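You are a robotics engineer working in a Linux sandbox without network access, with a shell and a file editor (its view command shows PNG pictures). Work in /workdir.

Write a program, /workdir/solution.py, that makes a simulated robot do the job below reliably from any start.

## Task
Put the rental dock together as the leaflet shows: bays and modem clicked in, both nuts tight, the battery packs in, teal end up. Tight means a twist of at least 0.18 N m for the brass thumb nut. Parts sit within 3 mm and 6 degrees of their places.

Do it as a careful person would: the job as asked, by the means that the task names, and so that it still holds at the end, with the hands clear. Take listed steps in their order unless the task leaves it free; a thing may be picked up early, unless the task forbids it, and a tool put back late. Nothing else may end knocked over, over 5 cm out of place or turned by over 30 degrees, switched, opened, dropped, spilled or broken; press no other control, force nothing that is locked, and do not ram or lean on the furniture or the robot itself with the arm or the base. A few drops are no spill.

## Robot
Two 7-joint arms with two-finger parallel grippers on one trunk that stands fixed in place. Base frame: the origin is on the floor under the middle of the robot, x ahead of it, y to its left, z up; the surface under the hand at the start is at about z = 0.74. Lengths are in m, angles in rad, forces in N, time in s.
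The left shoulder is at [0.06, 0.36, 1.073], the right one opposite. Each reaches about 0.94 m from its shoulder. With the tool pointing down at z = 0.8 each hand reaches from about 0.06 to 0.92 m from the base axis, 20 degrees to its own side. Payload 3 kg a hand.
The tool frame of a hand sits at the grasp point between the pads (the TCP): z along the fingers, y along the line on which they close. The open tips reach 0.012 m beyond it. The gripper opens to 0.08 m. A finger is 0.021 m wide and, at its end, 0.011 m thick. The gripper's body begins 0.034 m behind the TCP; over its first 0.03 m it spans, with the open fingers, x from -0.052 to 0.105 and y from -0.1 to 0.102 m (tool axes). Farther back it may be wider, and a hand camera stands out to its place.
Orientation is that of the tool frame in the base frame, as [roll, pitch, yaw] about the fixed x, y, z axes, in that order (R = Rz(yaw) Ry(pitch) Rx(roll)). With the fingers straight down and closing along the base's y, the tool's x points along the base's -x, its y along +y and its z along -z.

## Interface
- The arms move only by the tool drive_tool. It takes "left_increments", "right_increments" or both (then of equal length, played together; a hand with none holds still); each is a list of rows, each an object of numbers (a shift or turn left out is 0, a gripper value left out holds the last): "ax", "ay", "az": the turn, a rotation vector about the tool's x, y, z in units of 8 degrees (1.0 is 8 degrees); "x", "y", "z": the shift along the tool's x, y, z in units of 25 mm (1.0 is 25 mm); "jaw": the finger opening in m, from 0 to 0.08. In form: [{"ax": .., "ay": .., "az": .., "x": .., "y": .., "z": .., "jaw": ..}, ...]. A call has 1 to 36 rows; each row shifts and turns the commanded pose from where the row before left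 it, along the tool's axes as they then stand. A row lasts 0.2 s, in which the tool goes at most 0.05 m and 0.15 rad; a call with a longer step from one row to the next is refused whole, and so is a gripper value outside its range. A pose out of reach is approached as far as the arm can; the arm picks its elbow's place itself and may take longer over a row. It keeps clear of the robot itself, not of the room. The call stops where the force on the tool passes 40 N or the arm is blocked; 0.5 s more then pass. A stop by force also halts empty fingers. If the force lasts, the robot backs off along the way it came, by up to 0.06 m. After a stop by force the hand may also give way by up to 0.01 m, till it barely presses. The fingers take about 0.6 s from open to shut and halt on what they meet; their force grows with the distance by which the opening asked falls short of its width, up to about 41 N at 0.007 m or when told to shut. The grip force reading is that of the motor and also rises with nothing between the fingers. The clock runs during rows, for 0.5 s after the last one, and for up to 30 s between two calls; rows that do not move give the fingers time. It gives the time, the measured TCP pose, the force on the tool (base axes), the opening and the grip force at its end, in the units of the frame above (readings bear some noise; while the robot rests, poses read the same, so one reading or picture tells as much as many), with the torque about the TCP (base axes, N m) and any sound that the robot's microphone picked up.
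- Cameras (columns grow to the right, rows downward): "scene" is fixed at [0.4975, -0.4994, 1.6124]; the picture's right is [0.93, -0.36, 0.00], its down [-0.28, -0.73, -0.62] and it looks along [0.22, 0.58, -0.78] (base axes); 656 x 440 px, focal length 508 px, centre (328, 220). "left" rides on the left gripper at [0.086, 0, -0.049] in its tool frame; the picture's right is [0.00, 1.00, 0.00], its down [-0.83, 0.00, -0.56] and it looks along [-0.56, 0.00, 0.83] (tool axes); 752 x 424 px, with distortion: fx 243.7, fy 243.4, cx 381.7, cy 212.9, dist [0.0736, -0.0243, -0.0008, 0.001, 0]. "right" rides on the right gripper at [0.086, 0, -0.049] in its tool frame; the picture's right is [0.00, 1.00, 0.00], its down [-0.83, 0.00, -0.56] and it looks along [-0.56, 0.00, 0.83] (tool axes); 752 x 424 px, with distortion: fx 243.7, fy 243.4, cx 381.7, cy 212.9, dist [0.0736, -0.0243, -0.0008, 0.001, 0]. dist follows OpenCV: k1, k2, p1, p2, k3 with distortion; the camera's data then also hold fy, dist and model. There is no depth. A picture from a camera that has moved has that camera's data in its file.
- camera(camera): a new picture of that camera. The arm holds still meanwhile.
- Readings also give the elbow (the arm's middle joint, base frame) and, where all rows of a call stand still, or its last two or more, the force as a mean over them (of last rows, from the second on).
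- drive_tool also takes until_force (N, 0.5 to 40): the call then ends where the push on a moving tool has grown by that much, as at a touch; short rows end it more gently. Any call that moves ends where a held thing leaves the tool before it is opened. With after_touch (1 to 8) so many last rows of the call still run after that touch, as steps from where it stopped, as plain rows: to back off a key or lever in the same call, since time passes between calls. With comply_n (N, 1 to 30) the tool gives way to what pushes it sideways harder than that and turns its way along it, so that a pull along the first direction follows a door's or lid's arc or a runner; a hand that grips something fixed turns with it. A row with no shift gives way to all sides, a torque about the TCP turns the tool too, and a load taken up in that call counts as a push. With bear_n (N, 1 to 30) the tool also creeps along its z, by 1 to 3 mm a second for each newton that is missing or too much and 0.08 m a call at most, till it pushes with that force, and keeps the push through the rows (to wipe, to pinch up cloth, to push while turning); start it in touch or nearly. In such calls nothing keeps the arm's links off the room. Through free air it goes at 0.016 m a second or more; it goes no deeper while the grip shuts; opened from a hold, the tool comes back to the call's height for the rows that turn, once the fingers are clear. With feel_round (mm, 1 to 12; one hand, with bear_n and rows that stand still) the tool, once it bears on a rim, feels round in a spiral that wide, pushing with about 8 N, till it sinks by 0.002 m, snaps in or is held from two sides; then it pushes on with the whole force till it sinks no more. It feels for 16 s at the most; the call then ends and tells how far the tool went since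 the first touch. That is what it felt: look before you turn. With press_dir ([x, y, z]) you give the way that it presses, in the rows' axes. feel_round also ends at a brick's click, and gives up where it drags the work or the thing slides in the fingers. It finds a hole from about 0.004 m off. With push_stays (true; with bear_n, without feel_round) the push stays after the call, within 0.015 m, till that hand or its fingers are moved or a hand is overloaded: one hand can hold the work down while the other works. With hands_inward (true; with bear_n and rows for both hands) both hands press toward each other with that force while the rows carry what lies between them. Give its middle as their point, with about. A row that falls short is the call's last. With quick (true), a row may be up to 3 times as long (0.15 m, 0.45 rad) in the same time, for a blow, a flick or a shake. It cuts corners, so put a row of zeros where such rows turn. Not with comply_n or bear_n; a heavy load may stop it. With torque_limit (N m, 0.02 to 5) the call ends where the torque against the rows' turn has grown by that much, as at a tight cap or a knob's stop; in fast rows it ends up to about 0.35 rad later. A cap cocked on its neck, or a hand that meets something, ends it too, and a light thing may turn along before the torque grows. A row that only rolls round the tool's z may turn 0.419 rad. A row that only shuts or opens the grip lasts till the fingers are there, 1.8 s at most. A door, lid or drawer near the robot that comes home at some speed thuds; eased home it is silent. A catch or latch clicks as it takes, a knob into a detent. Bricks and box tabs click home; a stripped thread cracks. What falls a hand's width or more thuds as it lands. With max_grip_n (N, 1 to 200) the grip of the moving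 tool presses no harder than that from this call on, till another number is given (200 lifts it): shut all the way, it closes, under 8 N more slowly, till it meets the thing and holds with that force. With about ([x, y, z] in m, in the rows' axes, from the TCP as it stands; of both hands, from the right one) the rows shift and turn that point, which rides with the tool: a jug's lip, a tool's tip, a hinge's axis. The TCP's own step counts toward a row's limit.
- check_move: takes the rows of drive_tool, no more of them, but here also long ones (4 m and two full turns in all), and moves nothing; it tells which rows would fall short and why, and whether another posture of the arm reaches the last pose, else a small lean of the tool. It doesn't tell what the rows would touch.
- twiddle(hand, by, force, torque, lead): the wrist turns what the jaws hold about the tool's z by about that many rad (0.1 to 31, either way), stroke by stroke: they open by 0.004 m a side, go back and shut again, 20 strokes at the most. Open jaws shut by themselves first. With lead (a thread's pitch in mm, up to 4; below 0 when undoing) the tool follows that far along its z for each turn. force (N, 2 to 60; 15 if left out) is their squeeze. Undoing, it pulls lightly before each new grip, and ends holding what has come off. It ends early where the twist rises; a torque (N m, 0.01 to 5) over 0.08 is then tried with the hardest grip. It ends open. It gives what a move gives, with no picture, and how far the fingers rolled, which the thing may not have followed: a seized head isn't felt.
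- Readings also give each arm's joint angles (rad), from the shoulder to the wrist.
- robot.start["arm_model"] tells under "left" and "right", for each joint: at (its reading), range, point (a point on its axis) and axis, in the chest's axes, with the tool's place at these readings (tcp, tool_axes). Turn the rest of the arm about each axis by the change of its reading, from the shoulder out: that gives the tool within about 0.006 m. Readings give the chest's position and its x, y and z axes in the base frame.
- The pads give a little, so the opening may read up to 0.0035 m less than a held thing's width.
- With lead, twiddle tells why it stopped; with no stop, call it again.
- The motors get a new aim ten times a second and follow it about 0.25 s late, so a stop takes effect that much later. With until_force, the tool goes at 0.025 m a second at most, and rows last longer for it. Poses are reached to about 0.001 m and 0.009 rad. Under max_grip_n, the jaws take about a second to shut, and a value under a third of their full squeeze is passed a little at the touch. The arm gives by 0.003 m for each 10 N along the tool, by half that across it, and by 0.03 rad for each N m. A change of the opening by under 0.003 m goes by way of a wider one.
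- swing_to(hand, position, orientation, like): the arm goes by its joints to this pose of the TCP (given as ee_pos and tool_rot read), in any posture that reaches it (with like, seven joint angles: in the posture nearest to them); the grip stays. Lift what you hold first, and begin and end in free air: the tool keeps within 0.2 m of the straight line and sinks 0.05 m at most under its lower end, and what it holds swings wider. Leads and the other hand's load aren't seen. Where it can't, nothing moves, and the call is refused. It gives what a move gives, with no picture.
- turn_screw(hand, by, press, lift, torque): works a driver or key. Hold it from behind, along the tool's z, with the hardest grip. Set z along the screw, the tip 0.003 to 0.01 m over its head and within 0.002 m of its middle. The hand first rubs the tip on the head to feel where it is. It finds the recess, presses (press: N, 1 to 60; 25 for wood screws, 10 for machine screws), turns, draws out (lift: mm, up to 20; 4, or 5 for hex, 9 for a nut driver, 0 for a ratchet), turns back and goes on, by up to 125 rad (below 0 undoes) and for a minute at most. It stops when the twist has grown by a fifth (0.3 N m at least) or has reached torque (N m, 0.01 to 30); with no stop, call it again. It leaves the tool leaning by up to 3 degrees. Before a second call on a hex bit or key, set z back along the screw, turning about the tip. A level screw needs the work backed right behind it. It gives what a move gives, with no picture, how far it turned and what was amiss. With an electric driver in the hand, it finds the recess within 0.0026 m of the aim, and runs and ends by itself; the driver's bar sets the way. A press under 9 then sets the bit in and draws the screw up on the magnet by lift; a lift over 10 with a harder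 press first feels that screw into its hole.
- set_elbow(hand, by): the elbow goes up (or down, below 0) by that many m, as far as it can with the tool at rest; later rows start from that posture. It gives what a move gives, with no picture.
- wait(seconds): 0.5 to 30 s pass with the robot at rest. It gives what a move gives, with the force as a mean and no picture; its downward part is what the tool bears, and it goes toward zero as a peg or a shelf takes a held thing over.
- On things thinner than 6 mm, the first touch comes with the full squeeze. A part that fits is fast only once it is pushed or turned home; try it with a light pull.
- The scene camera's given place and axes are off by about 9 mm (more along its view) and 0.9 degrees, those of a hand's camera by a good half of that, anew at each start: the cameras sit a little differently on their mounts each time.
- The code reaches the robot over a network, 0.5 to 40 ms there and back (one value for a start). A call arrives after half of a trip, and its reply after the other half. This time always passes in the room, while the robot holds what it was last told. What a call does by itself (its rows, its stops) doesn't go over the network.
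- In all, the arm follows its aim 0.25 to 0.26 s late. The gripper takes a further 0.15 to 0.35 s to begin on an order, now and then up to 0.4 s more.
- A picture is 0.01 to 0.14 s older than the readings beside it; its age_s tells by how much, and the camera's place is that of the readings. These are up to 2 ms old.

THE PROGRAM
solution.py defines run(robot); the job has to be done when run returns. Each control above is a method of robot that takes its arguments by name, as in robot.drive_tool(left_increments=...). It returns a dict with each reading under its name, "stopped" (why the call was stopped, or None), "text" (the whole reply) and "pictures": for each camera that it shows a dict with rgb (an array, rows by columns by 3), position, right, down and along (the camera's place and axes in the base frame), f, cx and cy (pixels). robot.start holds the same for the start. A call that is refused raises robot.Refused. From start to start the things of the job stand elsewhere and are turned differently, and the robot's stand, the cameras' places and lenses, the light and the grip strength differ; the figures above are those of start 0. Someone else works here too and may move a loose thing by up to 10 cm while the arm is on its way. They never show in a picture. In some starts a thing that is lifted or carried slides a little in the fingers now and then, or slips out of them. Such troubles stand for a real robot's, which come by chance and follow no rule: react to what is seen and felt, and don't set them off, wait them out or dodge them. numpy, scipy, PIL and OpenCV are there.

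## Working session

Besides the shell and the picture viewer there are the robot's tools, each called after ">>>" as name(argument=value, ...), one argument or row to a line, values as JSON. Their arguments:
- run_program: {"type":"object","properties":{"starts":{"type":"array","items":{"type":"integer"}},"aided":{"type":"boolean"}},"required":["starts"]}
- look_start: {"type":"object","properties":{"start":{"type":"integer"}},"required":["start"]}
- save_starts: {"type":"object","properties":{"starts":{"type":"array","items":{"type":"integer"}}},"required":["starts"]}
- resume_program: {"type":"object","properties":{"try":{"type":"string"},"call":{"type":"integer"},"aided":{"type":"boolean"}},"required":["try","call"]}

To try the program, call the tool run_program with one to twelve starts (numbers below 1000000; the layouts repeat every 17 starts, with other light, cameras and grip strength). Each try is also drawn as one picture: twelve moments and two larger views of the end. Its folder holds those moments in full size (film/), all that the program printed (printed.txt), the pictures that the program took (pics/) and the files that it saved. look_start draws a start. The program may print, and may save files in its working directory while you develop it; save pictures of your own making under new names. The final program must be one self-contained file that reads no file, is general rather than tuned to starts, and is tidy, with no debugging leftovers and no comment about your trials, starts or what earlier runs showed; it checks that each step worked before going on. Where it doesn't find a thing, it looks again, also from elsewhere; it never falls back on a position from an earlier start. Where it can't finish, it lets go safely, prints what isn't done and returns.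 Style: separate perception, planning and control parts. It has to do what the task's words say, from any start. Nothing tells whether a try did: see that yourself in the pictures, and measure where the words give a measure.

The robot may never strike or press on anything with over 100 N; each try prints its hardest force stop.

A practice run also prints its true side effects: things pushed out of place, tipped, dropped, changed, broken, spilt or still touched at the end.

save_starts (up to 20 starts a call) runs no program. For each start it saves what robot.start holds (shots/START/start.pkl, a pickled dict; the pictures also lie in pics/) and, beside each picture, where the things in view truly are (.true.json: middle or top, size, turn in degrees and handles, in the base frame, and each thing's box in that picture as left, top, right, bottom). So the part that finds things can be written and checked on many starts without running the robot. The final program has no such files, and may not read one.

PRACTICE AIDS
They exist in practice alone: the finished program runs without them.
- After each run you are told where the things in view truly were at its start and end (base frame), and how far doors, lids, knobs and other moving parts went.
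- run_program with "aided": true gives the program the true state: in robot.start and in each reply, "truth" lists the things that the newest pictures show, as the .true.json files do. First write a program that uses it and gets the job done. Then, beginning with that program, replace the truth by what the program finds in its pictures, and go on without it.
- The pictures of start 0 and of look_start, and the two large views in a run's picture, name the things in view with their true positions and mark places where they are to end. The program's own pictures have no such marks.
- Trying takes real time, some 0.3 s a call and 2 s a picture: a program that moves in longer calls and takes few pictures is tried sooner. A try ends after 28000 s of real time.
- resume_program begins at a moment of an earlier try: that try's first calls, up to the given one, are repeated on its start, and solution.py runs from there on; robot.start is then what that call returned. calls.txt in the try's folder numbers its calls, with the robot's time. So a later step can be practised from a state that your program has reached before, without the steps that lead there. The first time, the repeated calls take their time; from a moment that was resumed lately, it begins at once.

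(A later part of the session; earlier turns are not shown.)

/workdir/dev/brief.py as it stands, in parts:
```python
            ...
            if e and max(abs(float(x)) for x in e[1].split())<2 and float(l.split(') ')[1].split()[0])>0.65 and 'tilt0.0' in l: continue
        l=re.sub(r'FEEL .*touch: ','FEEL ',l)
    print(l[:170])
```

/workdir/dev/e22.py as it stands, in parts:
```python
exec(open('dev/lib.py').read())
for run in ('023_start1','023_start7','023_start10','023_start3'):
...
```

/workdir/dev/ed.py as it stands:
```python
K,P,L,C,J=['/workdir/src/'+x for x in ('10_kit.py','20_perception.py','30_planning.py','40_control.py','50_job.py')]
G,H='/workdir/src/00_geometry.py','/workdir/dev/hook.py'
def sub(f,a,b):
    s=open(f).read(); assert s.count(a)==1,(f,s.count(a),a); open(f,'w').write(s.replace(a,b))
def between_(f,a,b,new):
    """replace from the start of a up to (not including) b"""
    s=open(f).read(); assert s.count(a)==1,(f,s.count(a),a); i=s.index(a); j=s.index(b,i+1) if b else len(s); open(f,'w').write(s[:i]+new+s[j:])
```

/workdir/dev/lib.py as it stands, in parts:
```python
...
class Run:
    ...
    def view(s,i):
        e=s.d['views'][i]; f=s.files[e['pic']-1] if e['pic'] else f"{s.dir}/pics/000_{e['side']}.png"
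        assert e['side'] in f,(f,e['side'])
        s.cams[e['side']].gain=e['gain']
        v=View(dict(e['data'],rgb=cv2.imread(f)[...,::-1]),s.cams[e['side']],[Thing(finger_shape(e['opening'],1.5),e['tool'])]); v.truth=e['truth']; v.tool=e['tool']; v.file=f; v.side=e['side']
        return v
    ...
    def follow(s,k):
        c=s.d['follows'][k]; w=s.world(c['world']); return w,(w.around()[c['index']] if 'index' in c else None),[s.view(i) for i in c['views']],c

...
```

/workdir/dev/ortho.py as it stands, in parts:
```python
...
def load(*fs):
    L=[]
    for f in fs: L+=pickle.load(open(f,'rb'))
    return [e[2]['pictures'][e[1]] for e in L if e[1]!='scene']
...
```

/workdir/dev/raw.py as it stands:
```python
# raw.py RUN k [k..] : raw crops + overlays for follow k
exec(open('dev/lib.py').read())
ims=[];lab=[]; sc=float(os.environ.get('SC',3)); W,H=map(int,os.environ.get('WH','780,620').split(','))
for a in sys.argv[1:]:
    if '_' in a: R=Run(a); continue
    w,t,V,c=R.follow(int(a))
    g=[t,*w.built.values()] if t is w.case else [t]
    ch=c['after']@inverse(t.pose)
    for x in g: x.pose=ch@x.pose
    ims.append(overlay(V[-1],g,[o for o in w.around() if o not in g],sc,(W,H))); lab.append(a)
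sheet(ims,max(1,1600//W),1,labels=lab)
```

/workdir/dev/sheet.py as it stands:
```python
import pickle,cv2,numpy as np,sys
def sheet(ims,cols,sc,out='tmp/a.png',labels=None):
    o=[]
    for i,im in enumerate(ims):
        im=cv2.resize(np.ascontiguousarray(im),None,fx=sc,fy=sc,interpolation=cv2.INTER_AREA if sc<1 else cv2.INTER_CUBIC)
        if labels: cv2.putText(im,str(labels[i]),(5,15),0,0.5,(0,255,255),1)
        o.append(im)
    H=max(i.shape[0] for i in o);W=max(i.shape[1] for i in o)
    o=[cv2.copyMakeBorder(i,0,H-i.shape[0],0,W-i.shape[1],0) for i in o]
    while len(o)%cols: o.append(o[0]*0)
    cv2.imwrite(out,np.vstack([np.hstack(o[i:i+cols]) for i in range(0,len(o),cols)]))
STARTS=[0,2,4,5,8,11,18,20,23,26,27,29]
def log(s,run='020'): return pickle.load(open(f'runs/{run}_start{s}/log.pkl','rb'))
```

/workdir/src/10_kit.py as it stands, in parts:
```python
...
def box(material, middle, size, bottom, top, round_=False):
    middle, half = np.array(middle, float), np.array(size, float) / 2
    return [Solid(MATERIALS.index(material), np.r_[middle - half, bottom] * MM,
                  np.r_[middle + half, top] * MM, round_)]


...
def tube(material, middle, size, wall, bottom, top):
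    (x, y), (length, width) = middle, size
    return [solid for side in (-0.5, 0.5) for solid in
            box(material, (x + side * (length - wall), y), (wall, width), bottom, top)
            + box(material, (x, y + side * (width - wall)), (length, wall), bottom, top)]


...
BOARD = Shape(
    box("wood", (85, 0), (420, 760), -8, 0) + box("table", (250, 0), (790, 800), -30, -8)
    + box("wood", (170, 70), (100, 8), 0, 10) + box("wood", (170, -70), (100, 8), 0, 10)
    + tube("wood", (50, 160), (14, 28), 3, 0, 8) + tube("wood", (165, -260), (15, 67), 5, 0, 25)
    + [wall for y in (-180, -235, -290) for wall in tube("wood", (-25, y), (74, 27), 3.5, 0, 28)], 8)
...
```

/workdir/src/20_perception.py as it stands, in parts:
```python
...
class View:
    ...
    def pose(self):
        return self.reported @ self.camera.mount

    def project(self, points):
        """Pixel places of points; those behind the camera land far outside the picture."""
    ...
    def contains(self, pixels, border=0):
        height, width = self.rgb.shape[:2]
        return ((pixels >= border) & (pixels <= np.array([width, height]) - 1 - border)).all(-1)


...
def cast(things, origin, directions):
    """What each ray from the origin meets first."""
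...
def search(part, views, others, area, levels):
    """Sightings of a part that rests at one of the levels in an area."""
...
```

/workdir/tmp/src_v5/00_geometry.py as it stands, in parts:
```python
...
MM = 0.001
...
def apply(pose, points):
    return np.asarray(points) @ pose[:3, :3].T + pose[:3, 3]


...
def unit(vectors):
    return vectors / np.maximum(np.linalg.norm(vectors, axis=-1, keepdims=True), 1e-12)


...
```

```bash
cd /workdir && python dev/brief.py 026_start40 590 680 | cut -c1-170 | grep -v "follow#.* case ok 0.[6-9]"; python dev/brief.py 026_start45 | cut -c1-130 | head -50
```

```text
590 1088 FEEL ["right joints allow a turn about the tool's z of: [5.236, -1.047]", 'the right tool went since the first touch: [0.0014, 0.0021, -0.006]', 'stopped in row 
590 1088 drive r bear_=8 feel_=4 (0.6350 -0.0395 0.9274) F (1.1 -0.4 1.0) T-0.04 w 0.0143 row 2: it sank and bears again, or is held from two sides
591 1097 FEEL ["right joints allow a turn about the tool's z of: [5.236, -1.047]", 'the right tool went since the first touch: [0.0029, 0.0011, -0.0008]']
591 1097 drive r bear_=8 feel_=4 (0.6381 -0.0383 0.9264) F (0.9 0.0 6.0) T0.00 w 0.0143
592 1115 TROUBLE in insert the pack 2 does not go in
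596 1120 follow#99 pack held ok 0.74/136 d (4.2 1.7 -1.8) (1.4 -1.8 0.4) err(9.8 3.5 -1.3) y1 tilt2.2/6
598 1122 drive r until=3 (0.6217 -0.2197 0.9032) F (1.0 -0.1 0.1) T0.04 w 0.0143 row 4: touch
601 1127 hunt None
633 1166 follow#101 pack LOST 0.00/125 d (0.0 0.0 0.0) (0.0 0.0 0.0) err(-80.4 1.8 42.6) y0 tilt0.4/107
633 1166 stock#102 7 views 12s missing []
633 1166 case (0.648 -0.041 0.783) 0.67 err(-0.6 0.3 0.0) y0 tilt0.1/0
633 1166 pack (0.707 -0.232 0.785) 0.42 err(2.2 -10.5 -10.1) y-1 tilt106.7/107
633 1166 == pack 2 state 10 real 2611
635 1186 plan right direct from (0.625 -0.330 0.808) w15 o23 lean 0.0/0.0 yaw 3.1/3.1 cost 0.10 16s
640 1195 follow#103 pack ok 0.82/101 d (0.4 0.4 -0.0) (0.0 -0.0 1.5) err(-0.0 0.4 0.5) y1 tilt0.1/0
640 1195 follow#104 pack LOST 0.08/142 d (0.0 0.0 0.0) (0.0 0.0 0.0) err(2.2 -10.5 -10.1) y-1 tilt106.7/107
640 1195 TROUBLE in pick something has changed round the pack
640 1195 hunt [ 0.62465404 -0.33001875 0.74846399]
653 1214 stock#106 3 views 3s missing []
653 1214 case (0.648 -0.041 0.783) 0.73 err(-1.0 0.3 0.0) y0 tilt0.1/0
653 1214 pack (0.506 0.024 0.779) 0.77 err(-129.1 19.9 -49.0) y-5 tilt90.0/0
653 1214 == pack 2 state 11 real 2657
654 1214 plan right direct from (0.625 -0.330 0.808) w15 o23 lean 0.0/0.0 yaw 3.2/3.1 cost 0.10 4s
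658 1224 follow#107 pack ok 0.66/134 d (0.1 0.0 0.0) (-0.0 0.0 -0.2) err(0.1 0.5 0.5) y1 tilt0.1/0
658 1224 follow#108 pack ok 0.41/145 d (4.7 -1.0 -0.0) (5.4 0.0 -0.0) err(-124.3 18.9 -49.0) y-9 tilt90.0/0
661 1230 follow#109 pack ok 0.63/303 d (0.2 -0.1 0.0) (-0.0 0.0 -0.4) err(0.3 0.4 0.5) y1 tilt0.1/0
664 1232 drive r until=4 (0.6243 -0.3299 0.8649) F (0.0 -0.8 0.0) T0.00 w 0.0231
666 1236 took 0.0148 39.2
669 1239 follow#110 pack held ok 0.83/121 d (4.1 1.7 0.4) (1.2 -2.1 0.3) err(3.8 1.9 0.9) y0 tilt2.3/0
673 1245 follow#111 pack held ok 0.61/123 d (-0.0 0.4 -6.3) (0.0 -0.1 0.1) err(4.1 2.4 0.4) y0 tilt0.4/2
677 1250 follow#113 pack held ok 0.65/108 d (0.2 -0.2 0.7) (-0.3 -0.2 -0.0) err(4.3 2.2 1.3) y0 tilt0.2/3
85 90 calib True err(-0.2 0.4 -0.0) y0 tilt0.1/0 (0.78 0.74)
85 90 stock#0 15 views 262s missing []
85 90 case (0.650 -0.040 0.783) 0.72 err(-0.2 0.4 -0.0) y0 tilt0.1/0
85 90 nut (0.684 0.352 0.751) 0.39 err(-0.1 1.2 0.3) y0 tilt54.8/54
118 166 inspect (0.2 0.4)
151 217 inspect (0.2 0.1)
185 264 inspect (0.2 0.5)
224 316 inspect (1.5 0.1)
260 365 inspect (0.8 -0.3)
294 408 inspect (0.4 7.5)
352 593 twist 0.36
356 598 inspect (0.2 -0.2)
361 606 follow#58 nut ok 0.44/86 d (0.5 -0.8 0.0) (-0.2 3.6 0.0) err(0.4 0.4 0.3) y0 tilt54.8/54
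364 611 follow#59 nut ok 0.52/202 d (0.6 0.1 0.0) (-0.1 1.0 0.0) err(0.9 0.5 0.3) y0 tilt54.8/54
366 615 TROUBLE in pick the hand touched something on its way to the nut
368 619 hunt [0.68491226 0.3514792 0.75126904]
381 632 stock#61 3 views 0s missing []
381 632 case (0.650 -0.040 0.783) 0.80 err(0.1 0.2 -0.0) y-0 tilt0.1/0
386 641 follow#62 nut ok 0.44/100 d (-0.5 -0.1 0.0) (-0.2 1.9 0.0) err(0.4 0.4 0.3) y0 tilt54.8/54
389 646 follow#63 nut ok 0.49/213 d (-0.1 -0.4 0.0) (-0.3 2.9 0.0) err(0.3 0.0 0.3) y0 tilt54.8/54
415 680 inspect (0.2 7.8)
478 887 twist 0.48
483 891 inspect (0.1 0.4)
516 937 inspect (3.4 0.3)
521 944 follow#84 pack LOST 0.28/36 d (0.0 0.0 0.0) (0.0 0.0 0.0) err(0.0 0.4 0.3) y0 tilt0.1/0
521 944 TROUBLE in pick something has changed round the pack
521 944 hunt [ 0.62498962 -0.21960658 0.74823803]
534 959 stock#86 3 views 4s missing []
534 959 case (0.650 -0.040 0.783) 0.80 err(-0.6 0.5 -0.0) y0 tilt0.1/0
534 959 pack (0.499 0.124 0.795) 0.89 err(-125.9 344.4 -12.9) y16 tilt90.0/0
539 968 follow#88 pack LOST 0.27/107 d (0.0 0.0 0.0) (0.0 0.0 0.0) err(-0.0 0.4 0.3) y0 tilt0.1/0
539 968 follow#89 pack LOST 0.02/124 d (0.0 0.0 0.0) (0.0 0.0 0.0) err(-125.9 344.4 -12.9) y16 tilt90.0/0
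539 968 TROUBLE in pick something has changed round the pack
539 968 hunt [ 0.62559817 -0.21880624 0.74823803]
553 986 stock#91 3 views 3s missing ['pack']
553 986 case (0.650 -0.039 0.783) 0.79 err(-0.6 0.5 -0.0) y0 tilt0.1/0
553 986 pack (0.499 0.128 0.779) 0.73 err(-125.9 347.5 -29.0) y6 tilt90.0/0
587 1032 follow#93 pack LOST 0.10/1088 d (0.0 0.0 0.0) (0.0 0.0 0.0) err(-125.9 347.5 -29.0) y6 tilt90.0/0
587 1032 stock#94 10 views 7s missing ['pack']
587 1032 case (0.651 -0.040 0.783) 0.71 err(-0.5 0.2 -0.0) y0 tilt0.1/0
616 1078 stock#96 16 views 10s missing ['pack']
616 1078 case (0.651 -0.040 0.783) 0.70 err(-0.5 0.2 -0.0) y0 tilt0.1/0
616 1078 hunt None
646 1129 stock#98 7 views 7s missing ['pack']
646 1129 case (0.651 -0.040 0.783) 0.67 err(-0.5 0.1 -0.0) y0 tilt0.1/0
675 1176 stock#100 13 views 12s missing ['pack']
675 1176 case (0.651 -0.040 0.783) 0.64 err(-0.4 0.1 -0.0) y0 tilt0.1/0
675 1176 pack (0.625 -0.331 0.808) 0.59 err(0.1 -1.3 0.4) y-0 tilt2.7/0
680 1203 follow#102 pack ok 0.55/31 d (0.0 -4.0 -0.0) (-0.0 0.0 -0.5) err(0.3 -2.6 0.2) y-0 tilt0.1/0
680 1203 TROUBLE in pick something has changed round the pack
```

```bash
cd /workdir && SC=1.5 WH=530,480 python dev/raw.py 026_start45 84 88 102 026_start40 110 111 99; python dev/brief.py 026_start40 540 591 | cut -c1-150 | grep -E "pack|plan"
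```

```text
546 978 follow#90 pack held ok 0.72/152 d (4.6 1.7 -0.1) (1.3 -2.9 0.3) err(4.0 2.5 0.8) y1 tilt3.2/0
549 982 follow#91 pack held ok 0.70/129 d (-0.2 -0.3 -4.8) (0.1 0.1 0.5) err(3.5 1.6 0.6) y1 tilt0.4/3
555 988 follow#93 pack held ok 0.68/129 d (-0.9 -0.2 -0.9) (-0.1 0.3 0.1) err(2.3 1.3 -0.5) y1 tilt0.9/3
569 1035 follow#95 pack held ok 0.65/153 d (-0.6 -0.0 -1.7) (-0.0 0.3 -0.3) err(4.6 0.3 -2.7) y1 tilt0.4/6
584 1082 follow#97 pack held ok 0.63/131 d (-0.2 0.3 -0.8) (0.0 0.0 0.1) err(6.1 2.0 -2.9) y1 tilt0.4/7
```

View /workdir/tmp/a.png

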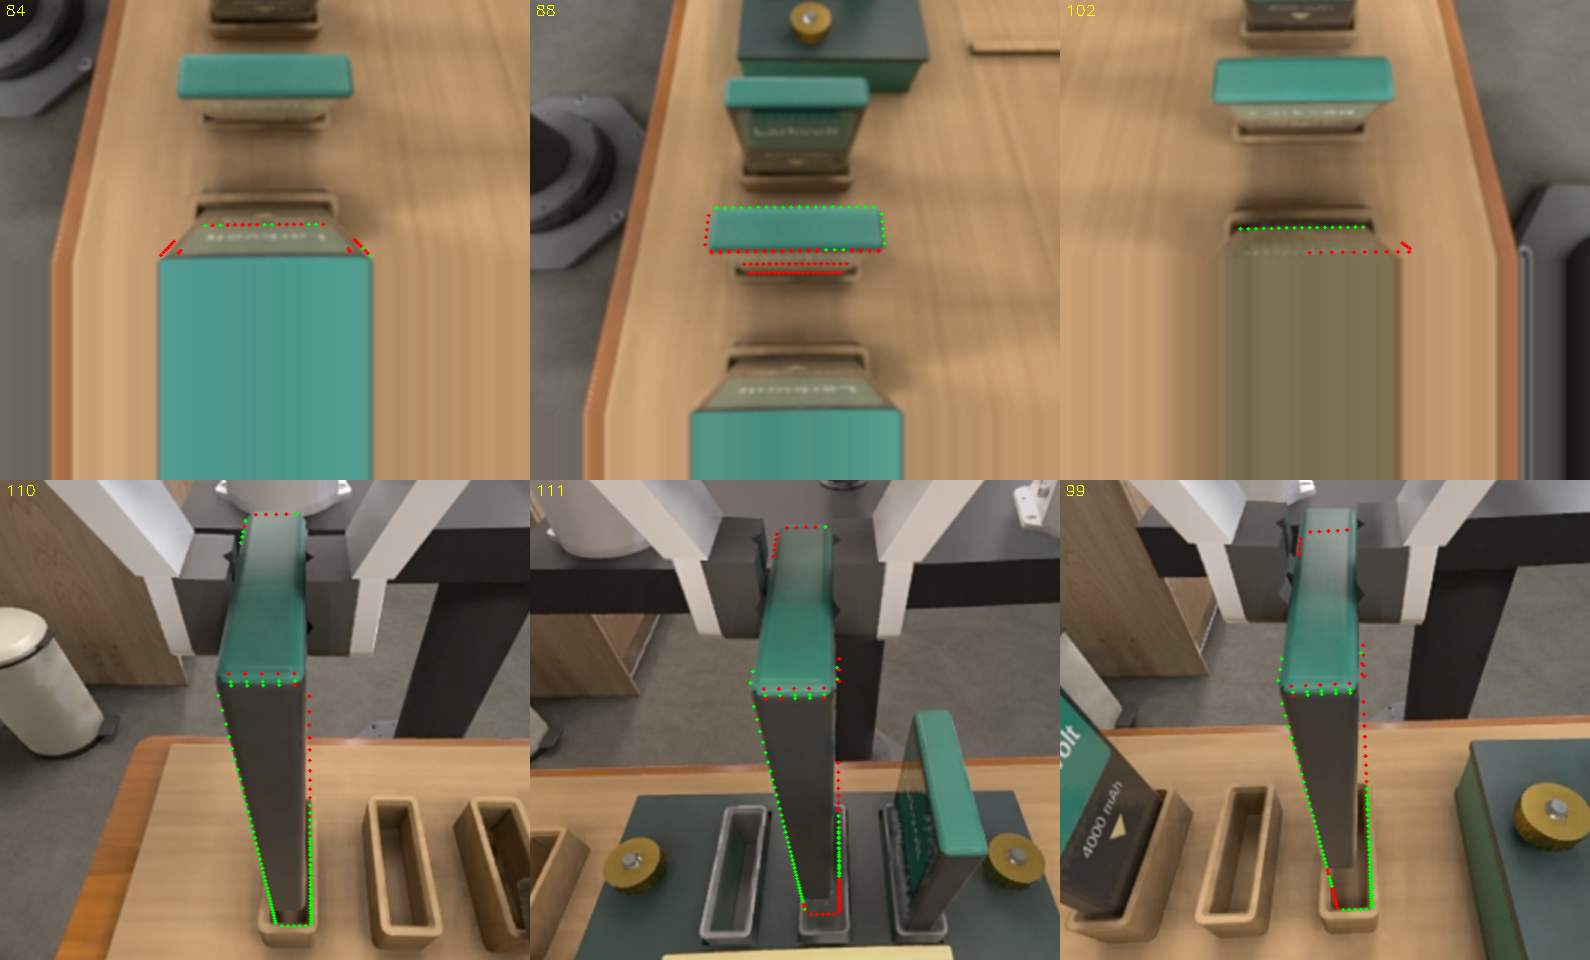

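```bash
cd /workdir && cat > dev/e23.py <<'E'
exec(open('dev/lib.py').read())
def ortho(v,w,z,x0,x1,y0,y1,s):
    xx,yy=np.meshgrid(np.arange(x1,x0,-1/s),np.arange(y1,y0,-1/s),indexing='ij')
    P=apply(w.board.pose,np.dstack([xx,yy,xx*0+z])*MM)
    im=cv2.remap(v.rgb,v.project(P).astype(np.float32),None,cv2.INTER_CUBIC).clip(0,255).astype(np.uint8)[...,::-1].copy()
    for x in range(x0//20*20,x1,20): cv2.putText(im,str(x),(0,int((x1-x)*s)),0,0.35,(0,0,255)); cv2.line(im,(0,int((x1-x)*s)),(30,int((x1-x)*s)),(0,0,255))
    for y in range(y0//20*20,y1,20): cv2.putText(im,str(y),(int((y1-y)*s),10),0,0.35,(0,0,255)); cv2.line(im,(int((y1-y)*s),0),(int((y1-y)*s),20),(0,0,255))
    return im
R=Run('026_start43'); w,t,V,c=R.follow(73); ims=[ortho(V[0],w,8,-10,110,130,250,4)]
for run in ('026_start43','026_start36'):
    R=Run(run); w,t,V,c=R.follow(0)
    v=min(V,key=lambda v:np.linalg.norm(v.project(apply(w.board.pose,[-0.13,0.15,0]))-v.centre)+500*np.linalg.norm(v.pose[:3,3]-apply(w.board.pose,[-0.13,0.15,0])))
    ims.append(ortho(v,w,-8,-200,-80,90,210,4))
sheet(ims,3,1)
E
python dev/e23.py
```

```text
(no output)
```

View /workdir/tmp/a.png

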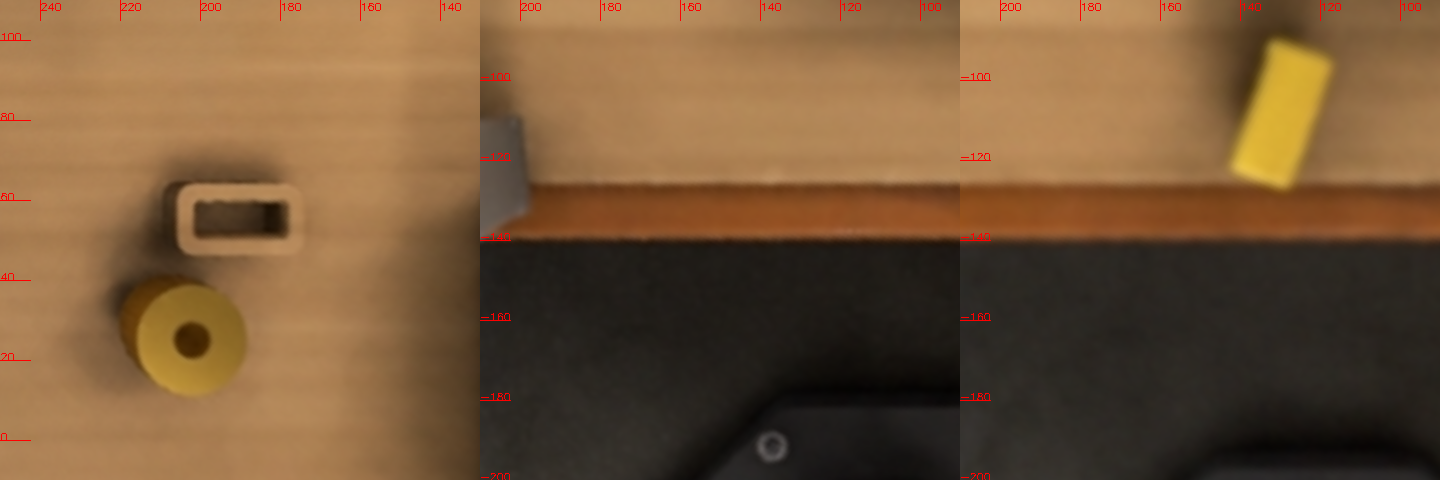

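```bash
cd /workdir && cat >> dev/lib.py <<'E'
def ortho(v,w,z,x0,x1,y0,y1,s,tick=20):
    xx,yy=np.meshgrid(np.arange(x1,x0,-1/s),np.arange(y1,y0,-1/s),indexing='ij')
    P=apply(w.board.pose,np.dstack([xx,yy,xx*0+z])*MM)
    im=cv2.remap(v.rgb,v.project(P).astype(np.float32),None,cv2.INTER_CUBIC).clip(0,255).astype(np.uint8)[...,::-1].copy()
    for x in range(x0//tick*tick,x1,tick): cv2.putText(im,str(x),(0,int((x1-x)*s)),0,0.35,(0,0,255)); cv2.line(im,(0,int((x1-x)*s)),(30,int((x1-x)*s)),(0,0,255))
    for y in range(y0//tick*tick,y1,tick): cv2.putText(im,str(y),(int((y1-y)*s),10),0,0.35,(0,0,255)); cv2.line(im,(int((y1-y)*s),0),(int((y1-y)*s),20),(0,0,255))
    return im
E
cat > dev/e23.py <<'E'
exec(open('dev/lib.py').read())
ims=[];lab=[]
for s in (34,36,38,39,40,42,43,45,46,47,48,49):
    R=Run('026_start%d'%s); w,t,V,c=R.follow(0); p=apply(w.board.pose,[0.055,0.19,0])
    v=min([v for v in V if v.contains(v.project(p),30)],key=lambda v:np.linalg.norm((v.pose[:3,3]-p)[:2]))
    ims.append(ortho(v,w,8,15,95,140,240,2.6)); lab.append(str(s))
sheet(ims,6,1,labels=lab)
E
python dev/e23.py
```

```text
(no output)
```

View /workdir/tmp/a.png

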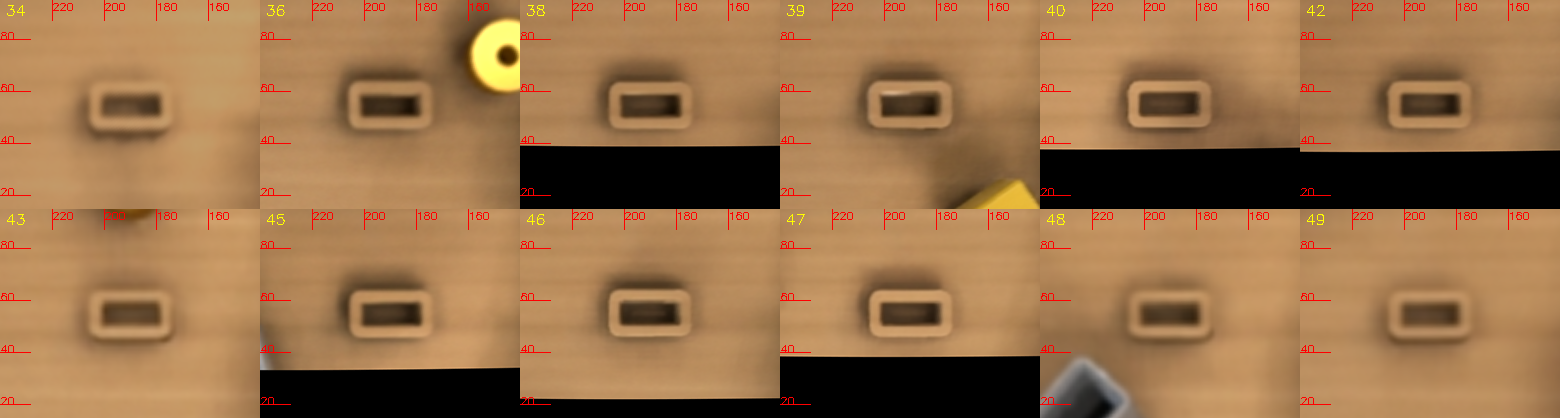

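```bash
cd /workdir && python - <<'E'
exec(open('/workdir/dev/ed.py').read())
sub(K,'tube("wood", (50, 160), (14, 28), 3, 0, 8)','tube("wood", (55, 190), (18, 32), 4, 0, 8)')
E
cat > dev/e23.py <<'E'
exec(open('dev/lib.py').read())
R=Run('026_start38'); w,t,V,c=R.follow(0)
V=V+[R.view(i) for i in range(20,len(R.d['views']))]
def pic(z,x0,x1,y0,y1,s,tick=20,late=True):
    P=apply(w.board.pose,np.array([[x0,y0,z],[x1,y0,z],[x0,y1,z],[x1,y1,z]])*MM); p=P.mean(0)
    ok=[v for v in V if v.contains(v.project(P),0).all() and not (cast(v.fingers+[w.case],v.pose[:3,3],unit(p-v.pose[:3,3])[None]).owner>=0).any()]
    v=min(ok,key=lambda v:np.linalg.norm((v.pose[:3,3]-p)[:2])); im=ortho(v,w,z,x0,x1,y0,y1,s,tick)
    for lo,hi in zip(BOARD.lows*1e3,BOARD.highs*1e3):
        if abs(hi[2]-z)<0.5: cv2.rectangle(im,(int((y1-hi[1])*s),int((x1-hi[0])*s)),(int((y1-lo[1])*s),int((x1-lo[0])*s)),(255,0,0))
    return im
ims=[pic(10,100,240,-100,100,2.5),pic(25,120,200,-320,-220,4.5),pic(28,-80,40,-320,-150,2.9),pic(0,-160,0,300,460,2.2),pic(-8,-160,0,-460,-300,2.2),pic(0,200,360,260,460,2.2)]
ims=[cv2.copyMakeBorder(i,0,370-i.shape[0],0,520-i.shape[1],0) for i in ims]
sheet(ims,3,1)
E
python dev/e23.py
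```

```text
(no output)
```

View /workdir/tmp/a.png

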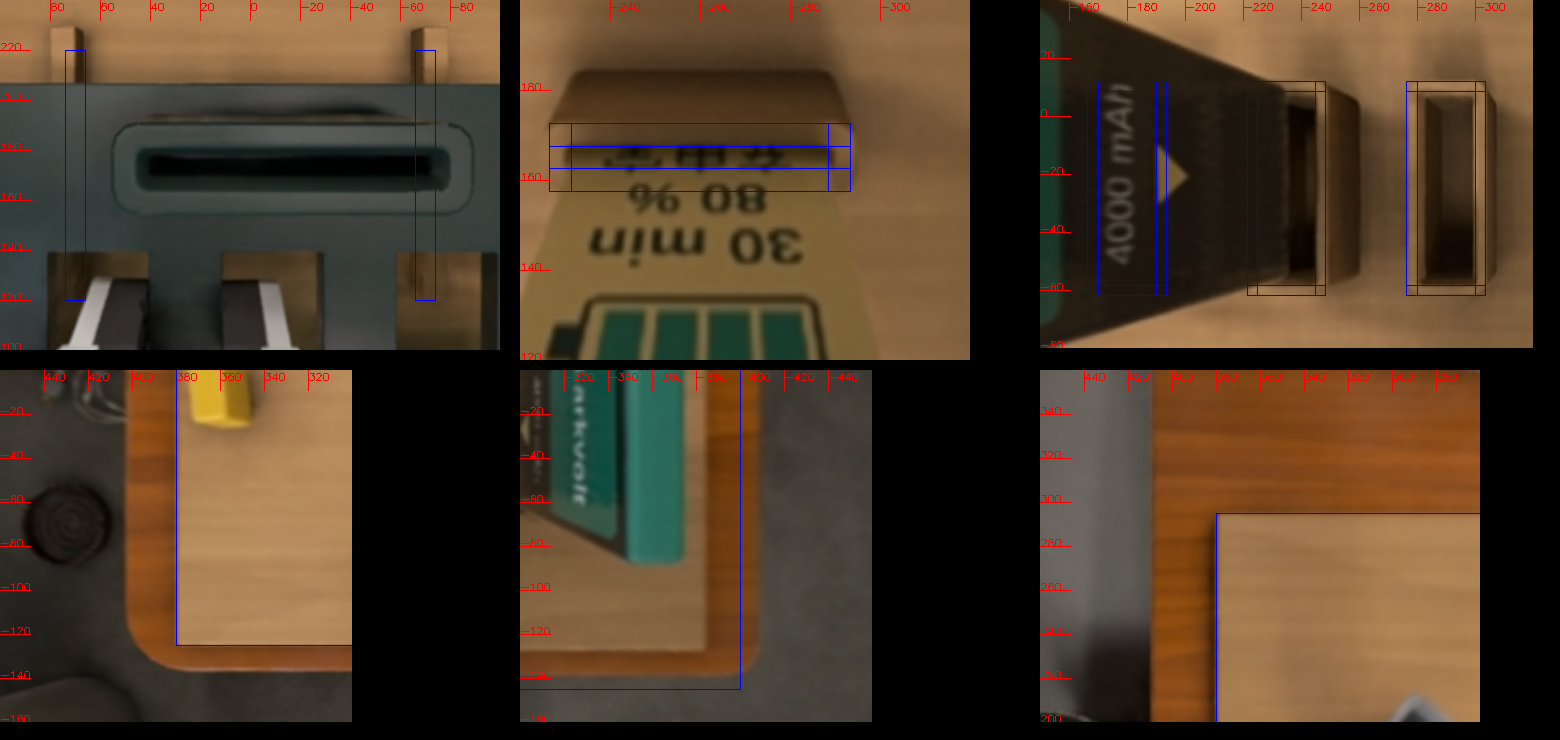

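```bash
cd /workdir && python - <<'E'
exec(open('/workdir/dev/ed.py').read())
sub(K,'box("table", (250, 0), (790, 800), -30, -8)','box("table", (250, 0), (780, 818), -30, -8)')
sub(K,'box("wood", (170, 70), (100, 8), 0, 10) + box("wood", (170, -70), (100, 8), 0, 10)','box("wood", (170, 75), (120, 10), 0, 10) + box("wood", (170, -75), (120, 10), 0, 10)')
E
cat > dev/e24.py <<'E'
import pickle,sys,re,numpy as np
for s in (34,38,39,40,43,45,46,47,48):
    d=pickle.load(open(f'/workdir/runs/026_start{s}/dev.pkl','rb')); out=[]
    L=open(f'/workdir/runs/026_start{s}/dev.txt').read().splitlines()
    for i,l in enumerate(L):
        if ' inspect ' in l and 'TROUBLE' not in l:
            m=re.search(r'follow#(\d+) (\w+)',L[i-1]); k,n=int(m[1]),m[2]
            if n not in('modem','sign','cover'): continue
            T=d['views'][d['follows'][k]['views'][0]]['truth']; c=[t for t in T if t['name'].endswith('case')]; t=[t for t in T if t['name'].endswith({'modem':'plug'}.get(n,n))]
            if not c: c=[t for t in T if t['name'].endswith('cover')]
            if t and c:
                t,c=t[0],c[0]; a=np.radians(c['yaw']+90); r=(np.array(t['centre'])-c['centre'])*1e3
                out.append('%s (%.1f %.1f z%.0f) y%d t%d %s'%(n,r[0]*np.cos(a)+r[1]*np.sin(a),-r[0]*np.sin(a)+r[1]*np.cos(a),t['centre'][2]*1e3,(t['yaw']-c['yaw']+90)%180-90,t['tilt'],l.split('inspect')[1].strip()))
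    print(s,' | '.join(out))
E
python dev/e24.py; grep -h "torqu=0.06" runs/026*/dev.txt | sed 's/  */ /g' | cut -c1-150; grep -h -A1 "modem held" runs/026_start3[489]/dev.txt | grep -E "drive" | head -3;  python dev/brief.py 026_start47 195 225 | cut -c1-140 | grep -v "case ok"
```

```text
34 modem (44.0 70.0 z775) y0 t1 (0.5 -0.4) | cover (0.0 0.0 z807) y0 t0 (0.3 -0.0) | sign (47.0 1.0 z855) y1 t2 (3.0 -0.2)
38 modem (44.0 70.0 z775) y0 t0 (0.6 -0.5) | cover (1.1 -0.9 z807) y0 t0 (1.8 -2.4) | sign (49.2 -1.6 z855) y1 t1 (0.6 1.3)
39 modem (44.0 70.0 z775) y0 t0 (0.1 -0.4) | cover (1.0 1.0 z807) y0 t0 (4.4 -1.5) | sign (50.0 0.7 z855) y0 t2 (1.5 0.3)
40 modem (44.0 70.0 z775) y0 t0 (0.1 -0.8) | cover (-1.0 0.0 z807) y0 t0 (0.6 -0.5) | sign (47.0 0.8 z855) y1 t0 (0.5 -0.3)
43 modem (43.0 70.0 z775) y0 t0 (2.4 -2.6) | cover (-1.0 -1.0 z807) y0 t0 (1.4 -0.8)
45 modem (45.0 70.0 z775) y0 t5 (1.5 0.1) | cover (1.0 -1.0 z807) y0 t0 (0.8 -0.3) | sign (50.0 -1.1 z855) y1 t2 (3.4 0.3)
46 modem (44.2 70.2 z775) y1 t4 (1.9 -1.2) | cover (-1.0 0.0 z807) y0 t0 (0.5 -0.3) | sign (49.0 0.0 z855) y1 t1 (2.1 -0.3)
47 modem (44.0 69.0 z775) y0 t1 (0.7 -0.6) | cover (-1.0 -1.0 z807) y0 t0 (1.0 -0.7) | sign (47.0 0.0 z855) y0 t0 (0.3 0.2)
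48 modem (45.0 70.0 z775) y0 t0 (1.0 -0.1) | cover (1.0 -1.0 z807) y0 t0 (0.8 -0.7) | sign (46.0 -0.2 z855) y1 t2 (4.3 0.1)
 651 1079 drive r torqu=0.06 (0.7006 0.0591 0.9078) F (-0.2 0.2 -0.3) T-0.10 w 0.0553 row 12: the torque grew by the amount asked
 554 961 drive r torqu=0.06 (0.7006 -0.0931 0.9077) F (0.5 0.1 0.7) T-0.06 w 0.0551 row 4: the torque grew by the amount asked
 616 1096 drive r torqu=0.06 (0.7465 -0.0380 0.9072) F (-0.3 0.3 0.4) T-0.08 w 0.0553 row 12: the torque grew by the amount asked
 494 901 drive r torqu=0.06 (0.6966 -0.0411 0.9074) F (0.0 -0.4 0.1) T-0.04 w 0.0551 row 8: the torque grew by the amount asked
 511 930 drive r torqu=0.06 (0.6982 -0.0418 0.9074) F (-0.2 0.0 0.0) T-0.08 w 0.0553 row 8: the torque grew by the amount asked
 519 950 drive r torqu=0.06 (0.7419 -0.0441 0.9083) F (0.1 0.3 -0.5) T-0.08 w 0.0551 row 11: the torque grew by the amount asked
 492 889 drive r torqu=0.06 (0.6966 -0.0328 0.9062) F (-0.4 -0.6 -0.3) T-0.06 w 0.0551 row 6: the torque grew by the amount asked
 539 1000 drive r torqu=0.06 (0.7022 -0.0373 0.9132) F (-0.9 0.2 -0.5) T-0.11 w 0.0548 row 8: the torque grew by the amount asked
 251   338    drive l until=3 (0.6084 0.2599 0.7862) F (-0.2 -0.2 -0.7) T0.01 w 0.0131 
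197 272 follow#27 bay held ok 0.86/234 d (-0.4 -1.5 -0.1) (-2.6 0.2 0.4) err(-0.5 2.3 1.0) y0 tilt3.1/1
197 272 inspect (1.0 0.4)
197 272 == modem state 3 real 731
198 272 plan left direct from (0.535 -0.003 0.764) w30 o38 lean 0.0/0.0 yaw 0.1/-3.1 cost 0.00 1s
202 276 follow#28 modem ok 0.74/106 d (-0.0 0.0 -0.0) (-0.0 -0.0 -1.1) err(-0.2 0.9 1.1) y-1 tilt0.0/0
205 281 follow#29 modem ok 0.77/218 d (0.1 -0.1 -0.0) (-0.0 -0.0 0.5) err(-0.0 0.8 1.1) y-0 tilt0.0/0
208 282 drive l until=4 (0.5360 -0.0024 0.7787) F (-0.1 0.3 0.0) T0.00 w 0.0385
210 287 took 0.0288 43.2
213 289 follow#30 modem held ok 0.78/80 d (-0.5 0.4 -3.9) (0.3 -0.1 -0.1) err(-1.0 0.4 0.8) y0 tilt0.2/0
216 298 follow#31 modem held ok 0.61/80 d (-0.1 0.0 -0.2) (-0.0 -0.0 0.0) err(0.2 -0.2 0.5) y-0 tilt0.1/0
219 301 follow#33 modem held ok 0.82/44 d (-0.0 0.0 -0.1) (-0.0 0.0 0.0) err(0.7 -0.3 0.4) y0 tilt0.2/0
224 304 drive l until=4 (0.6932 0.0324 0.8034) F (2.6 -2.1 -1.0) T-0.02 w 0.0288 row 6: touch
225 306 FEEL ["left joints allow a turn about the tool's z of: [1.396, -5.061]", 'the left tool went since the first touch: [0.0008, -0.0003
225 306 drive l bear_=25 feel_=4 (0.6941 0.0324 0.7948) F (-0.4 -1.4 -0.6) T0.01 w 0.0288 row 2: it sank and bears again, or is held from tw
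```

```bash
cd /workdir && for s in 45 46 43; do echo "## $s"; awk '/== modem/{p=1} /== cover/{p=0} p' runs/026_start$s/dev.txt | grep -E "plan|modem held|drive|FEEL" | sed 's/  */ /g; s/FEEL .*touch: /FEEL /' | cut -c1-135 | tail -9; done
```

```text
## 45
 200 279 drive l until=4 (0.5420 0.2265 0.7788) F (0.2 0.4 0.2) T-0.01 w 0.0383 
 205 286 follow#30 modem held ok 0.92/71 d (0.0 0.0 0.2) (0.0 0.0 -0.0) err(-0.5 0.2 -0.0) y0 tilt0.1/0
 208 294 follow#31 modem held ok 0.75/75 d (0.1 0.1 -0.4) (0.0 -0.0 -0.0) err(0.8 -0.3 -0.2) y1 tilt0.2/0
 212 298 follow#33 modem held ok 0.80/75 d (-0.1 0.0 0.4) (0.0 -4.5 -0.0) err(-0.2 -0.1 0.4) y0 tilt4.3/0
 217 302 drive l until=4 (0.6965 0.0304 0.7979) F (0.9 -0.5 0.6) T-0.01 w 0.0291 row 8: touch
 218 304 FEEL [0.0001, -0.0001, -0.0052]', 'heard: snap', 'stopped in row 2 (left hand): it sank and bears again, or is held from two s
 218 304 drive l bear_=25 feel_=4 (0.6966 0.0301 0.7908) F (-0.1 0.8 0.6) T-0.05 w 0.0291 row 2: it sank and bears again, or is held fr
 219 308 drive l until=25 (0.6967 0.0300 0.7908) F (-0.2 0.3 1.5) T-0.01 w 0.0291 row 14: touch
 224 316 follow#36 modem held ok 0.96/94 d (0.2 0.1 -0.2) (-0.1 -0.5 -0.1) err(0.4 0.5 0.7) y-0 tilt0.3/5
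## 46
 218 297 follow#33 modem held ok 0.59/88 d (3.6 0.3 -0.8) (-0.4 6.4 -0.4) err(4.0 0.3 -1.2) y10 tilt6.5/0
 223 301 drive l until=4 (0.7417 0.0285 0.8036) F (0.0 0.1 0.3) T-0.02 w 0.0306 row 8: touch
 224 304 drive l until=25 (0.7455 0.0293 0.7970) F (6.9 0.6 11.0) T-0.03 w 0.0291 
 231 313 follow#35 modem held ok 0.79/77 d (-1.1 -0.1 3.3) (0.2 -6.6 0.0) err(1.2 -0.3 -1.2) y-2 tilt6.8/12
 236 317 drive l until=4 (0.7357 0.0292 0.8011) F (-0.3 -0.1 0.7) T-0.01 w 0.0291 row 8: touch
 237 319 FEEL [0.0014, 0.0006, -0.0085]', 'heard: snap', 'stopped in row 2 (left hand): it sank and bears again, or is held from two si
 237 319 drive l bear_=25 feel_=4 (0.7371 0.0298 0.7923) F (-1.9 0.6 2.5) T-0.03 w 0.029 row 2: it sank and bears again, or is held fro
 238 322 drive l until=25 (0.7375 0.0297 0.7923) F (-0.1 0.8 3.6) T0.05 w 0.029 row 15: touch
 243 331 follow#38 modem held ok 0.94/80 d (-0.1 -0.7 -0.3) (-0.6 0.1 0.8) err(1.8 -0.7 -0.4) y-1 tilt1.0/4
## 43
 234 323 drive l (0.6355 0.1623 0.8480) F (0.4 0.5 -0.5) T0.02 w 0.0 row 17: the held thing left the tool
 250 345 plan left direct from (0.611 0.218 0.764) w30 o38 lean 0.0/0.0 yaw 1.1/-0.0 cost 0.00 2s
 260 362 drive l until=4 (0.6112 0.2177 0.7779) F (0.1 -0.5 -0.5) T-0.01 w 0.0379 
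 265 370 follow#40 modem held ok 0.71/77 d (-0.1 0.1 -0.5) (0.0 -0.0 -0.0) err(0.2 0.1 -0.2) y-1 tilt0.1/0
 268 374 follow#41 modem held ok 0.78/77 d (0.1 0.1 0.1) (0.0 0.0 0.0) err(-0.1 0.6 -0.1) y-0 tilt0.1/0
 272 378 follow#43 modem held ok 0.64/78 d (0.7 0.1 -0.7) (-0.4 -0.3 -0.5) err(0.8 0.4 -0.8) y-1 tilt0.5/0
 277 382 drive l until=4 (0.6930 0.0299 0.7968) F (0.4 -0.1 0.3) T-0.01 w 0.0292 row 9: touch
 278 384 drive l until=25 (0.6921 0.0300 0.7866) F (-2.0 0.3 7.8) T-0.02 w 0.0291 heard: snap
 284 395 follow#46 modem held ok 0.99/76 d (2.2 -0.2 2.2) (0.7 2.6 -0.0) err(1.5 0.6 -2.0) y-0 tilt2.4/0
```

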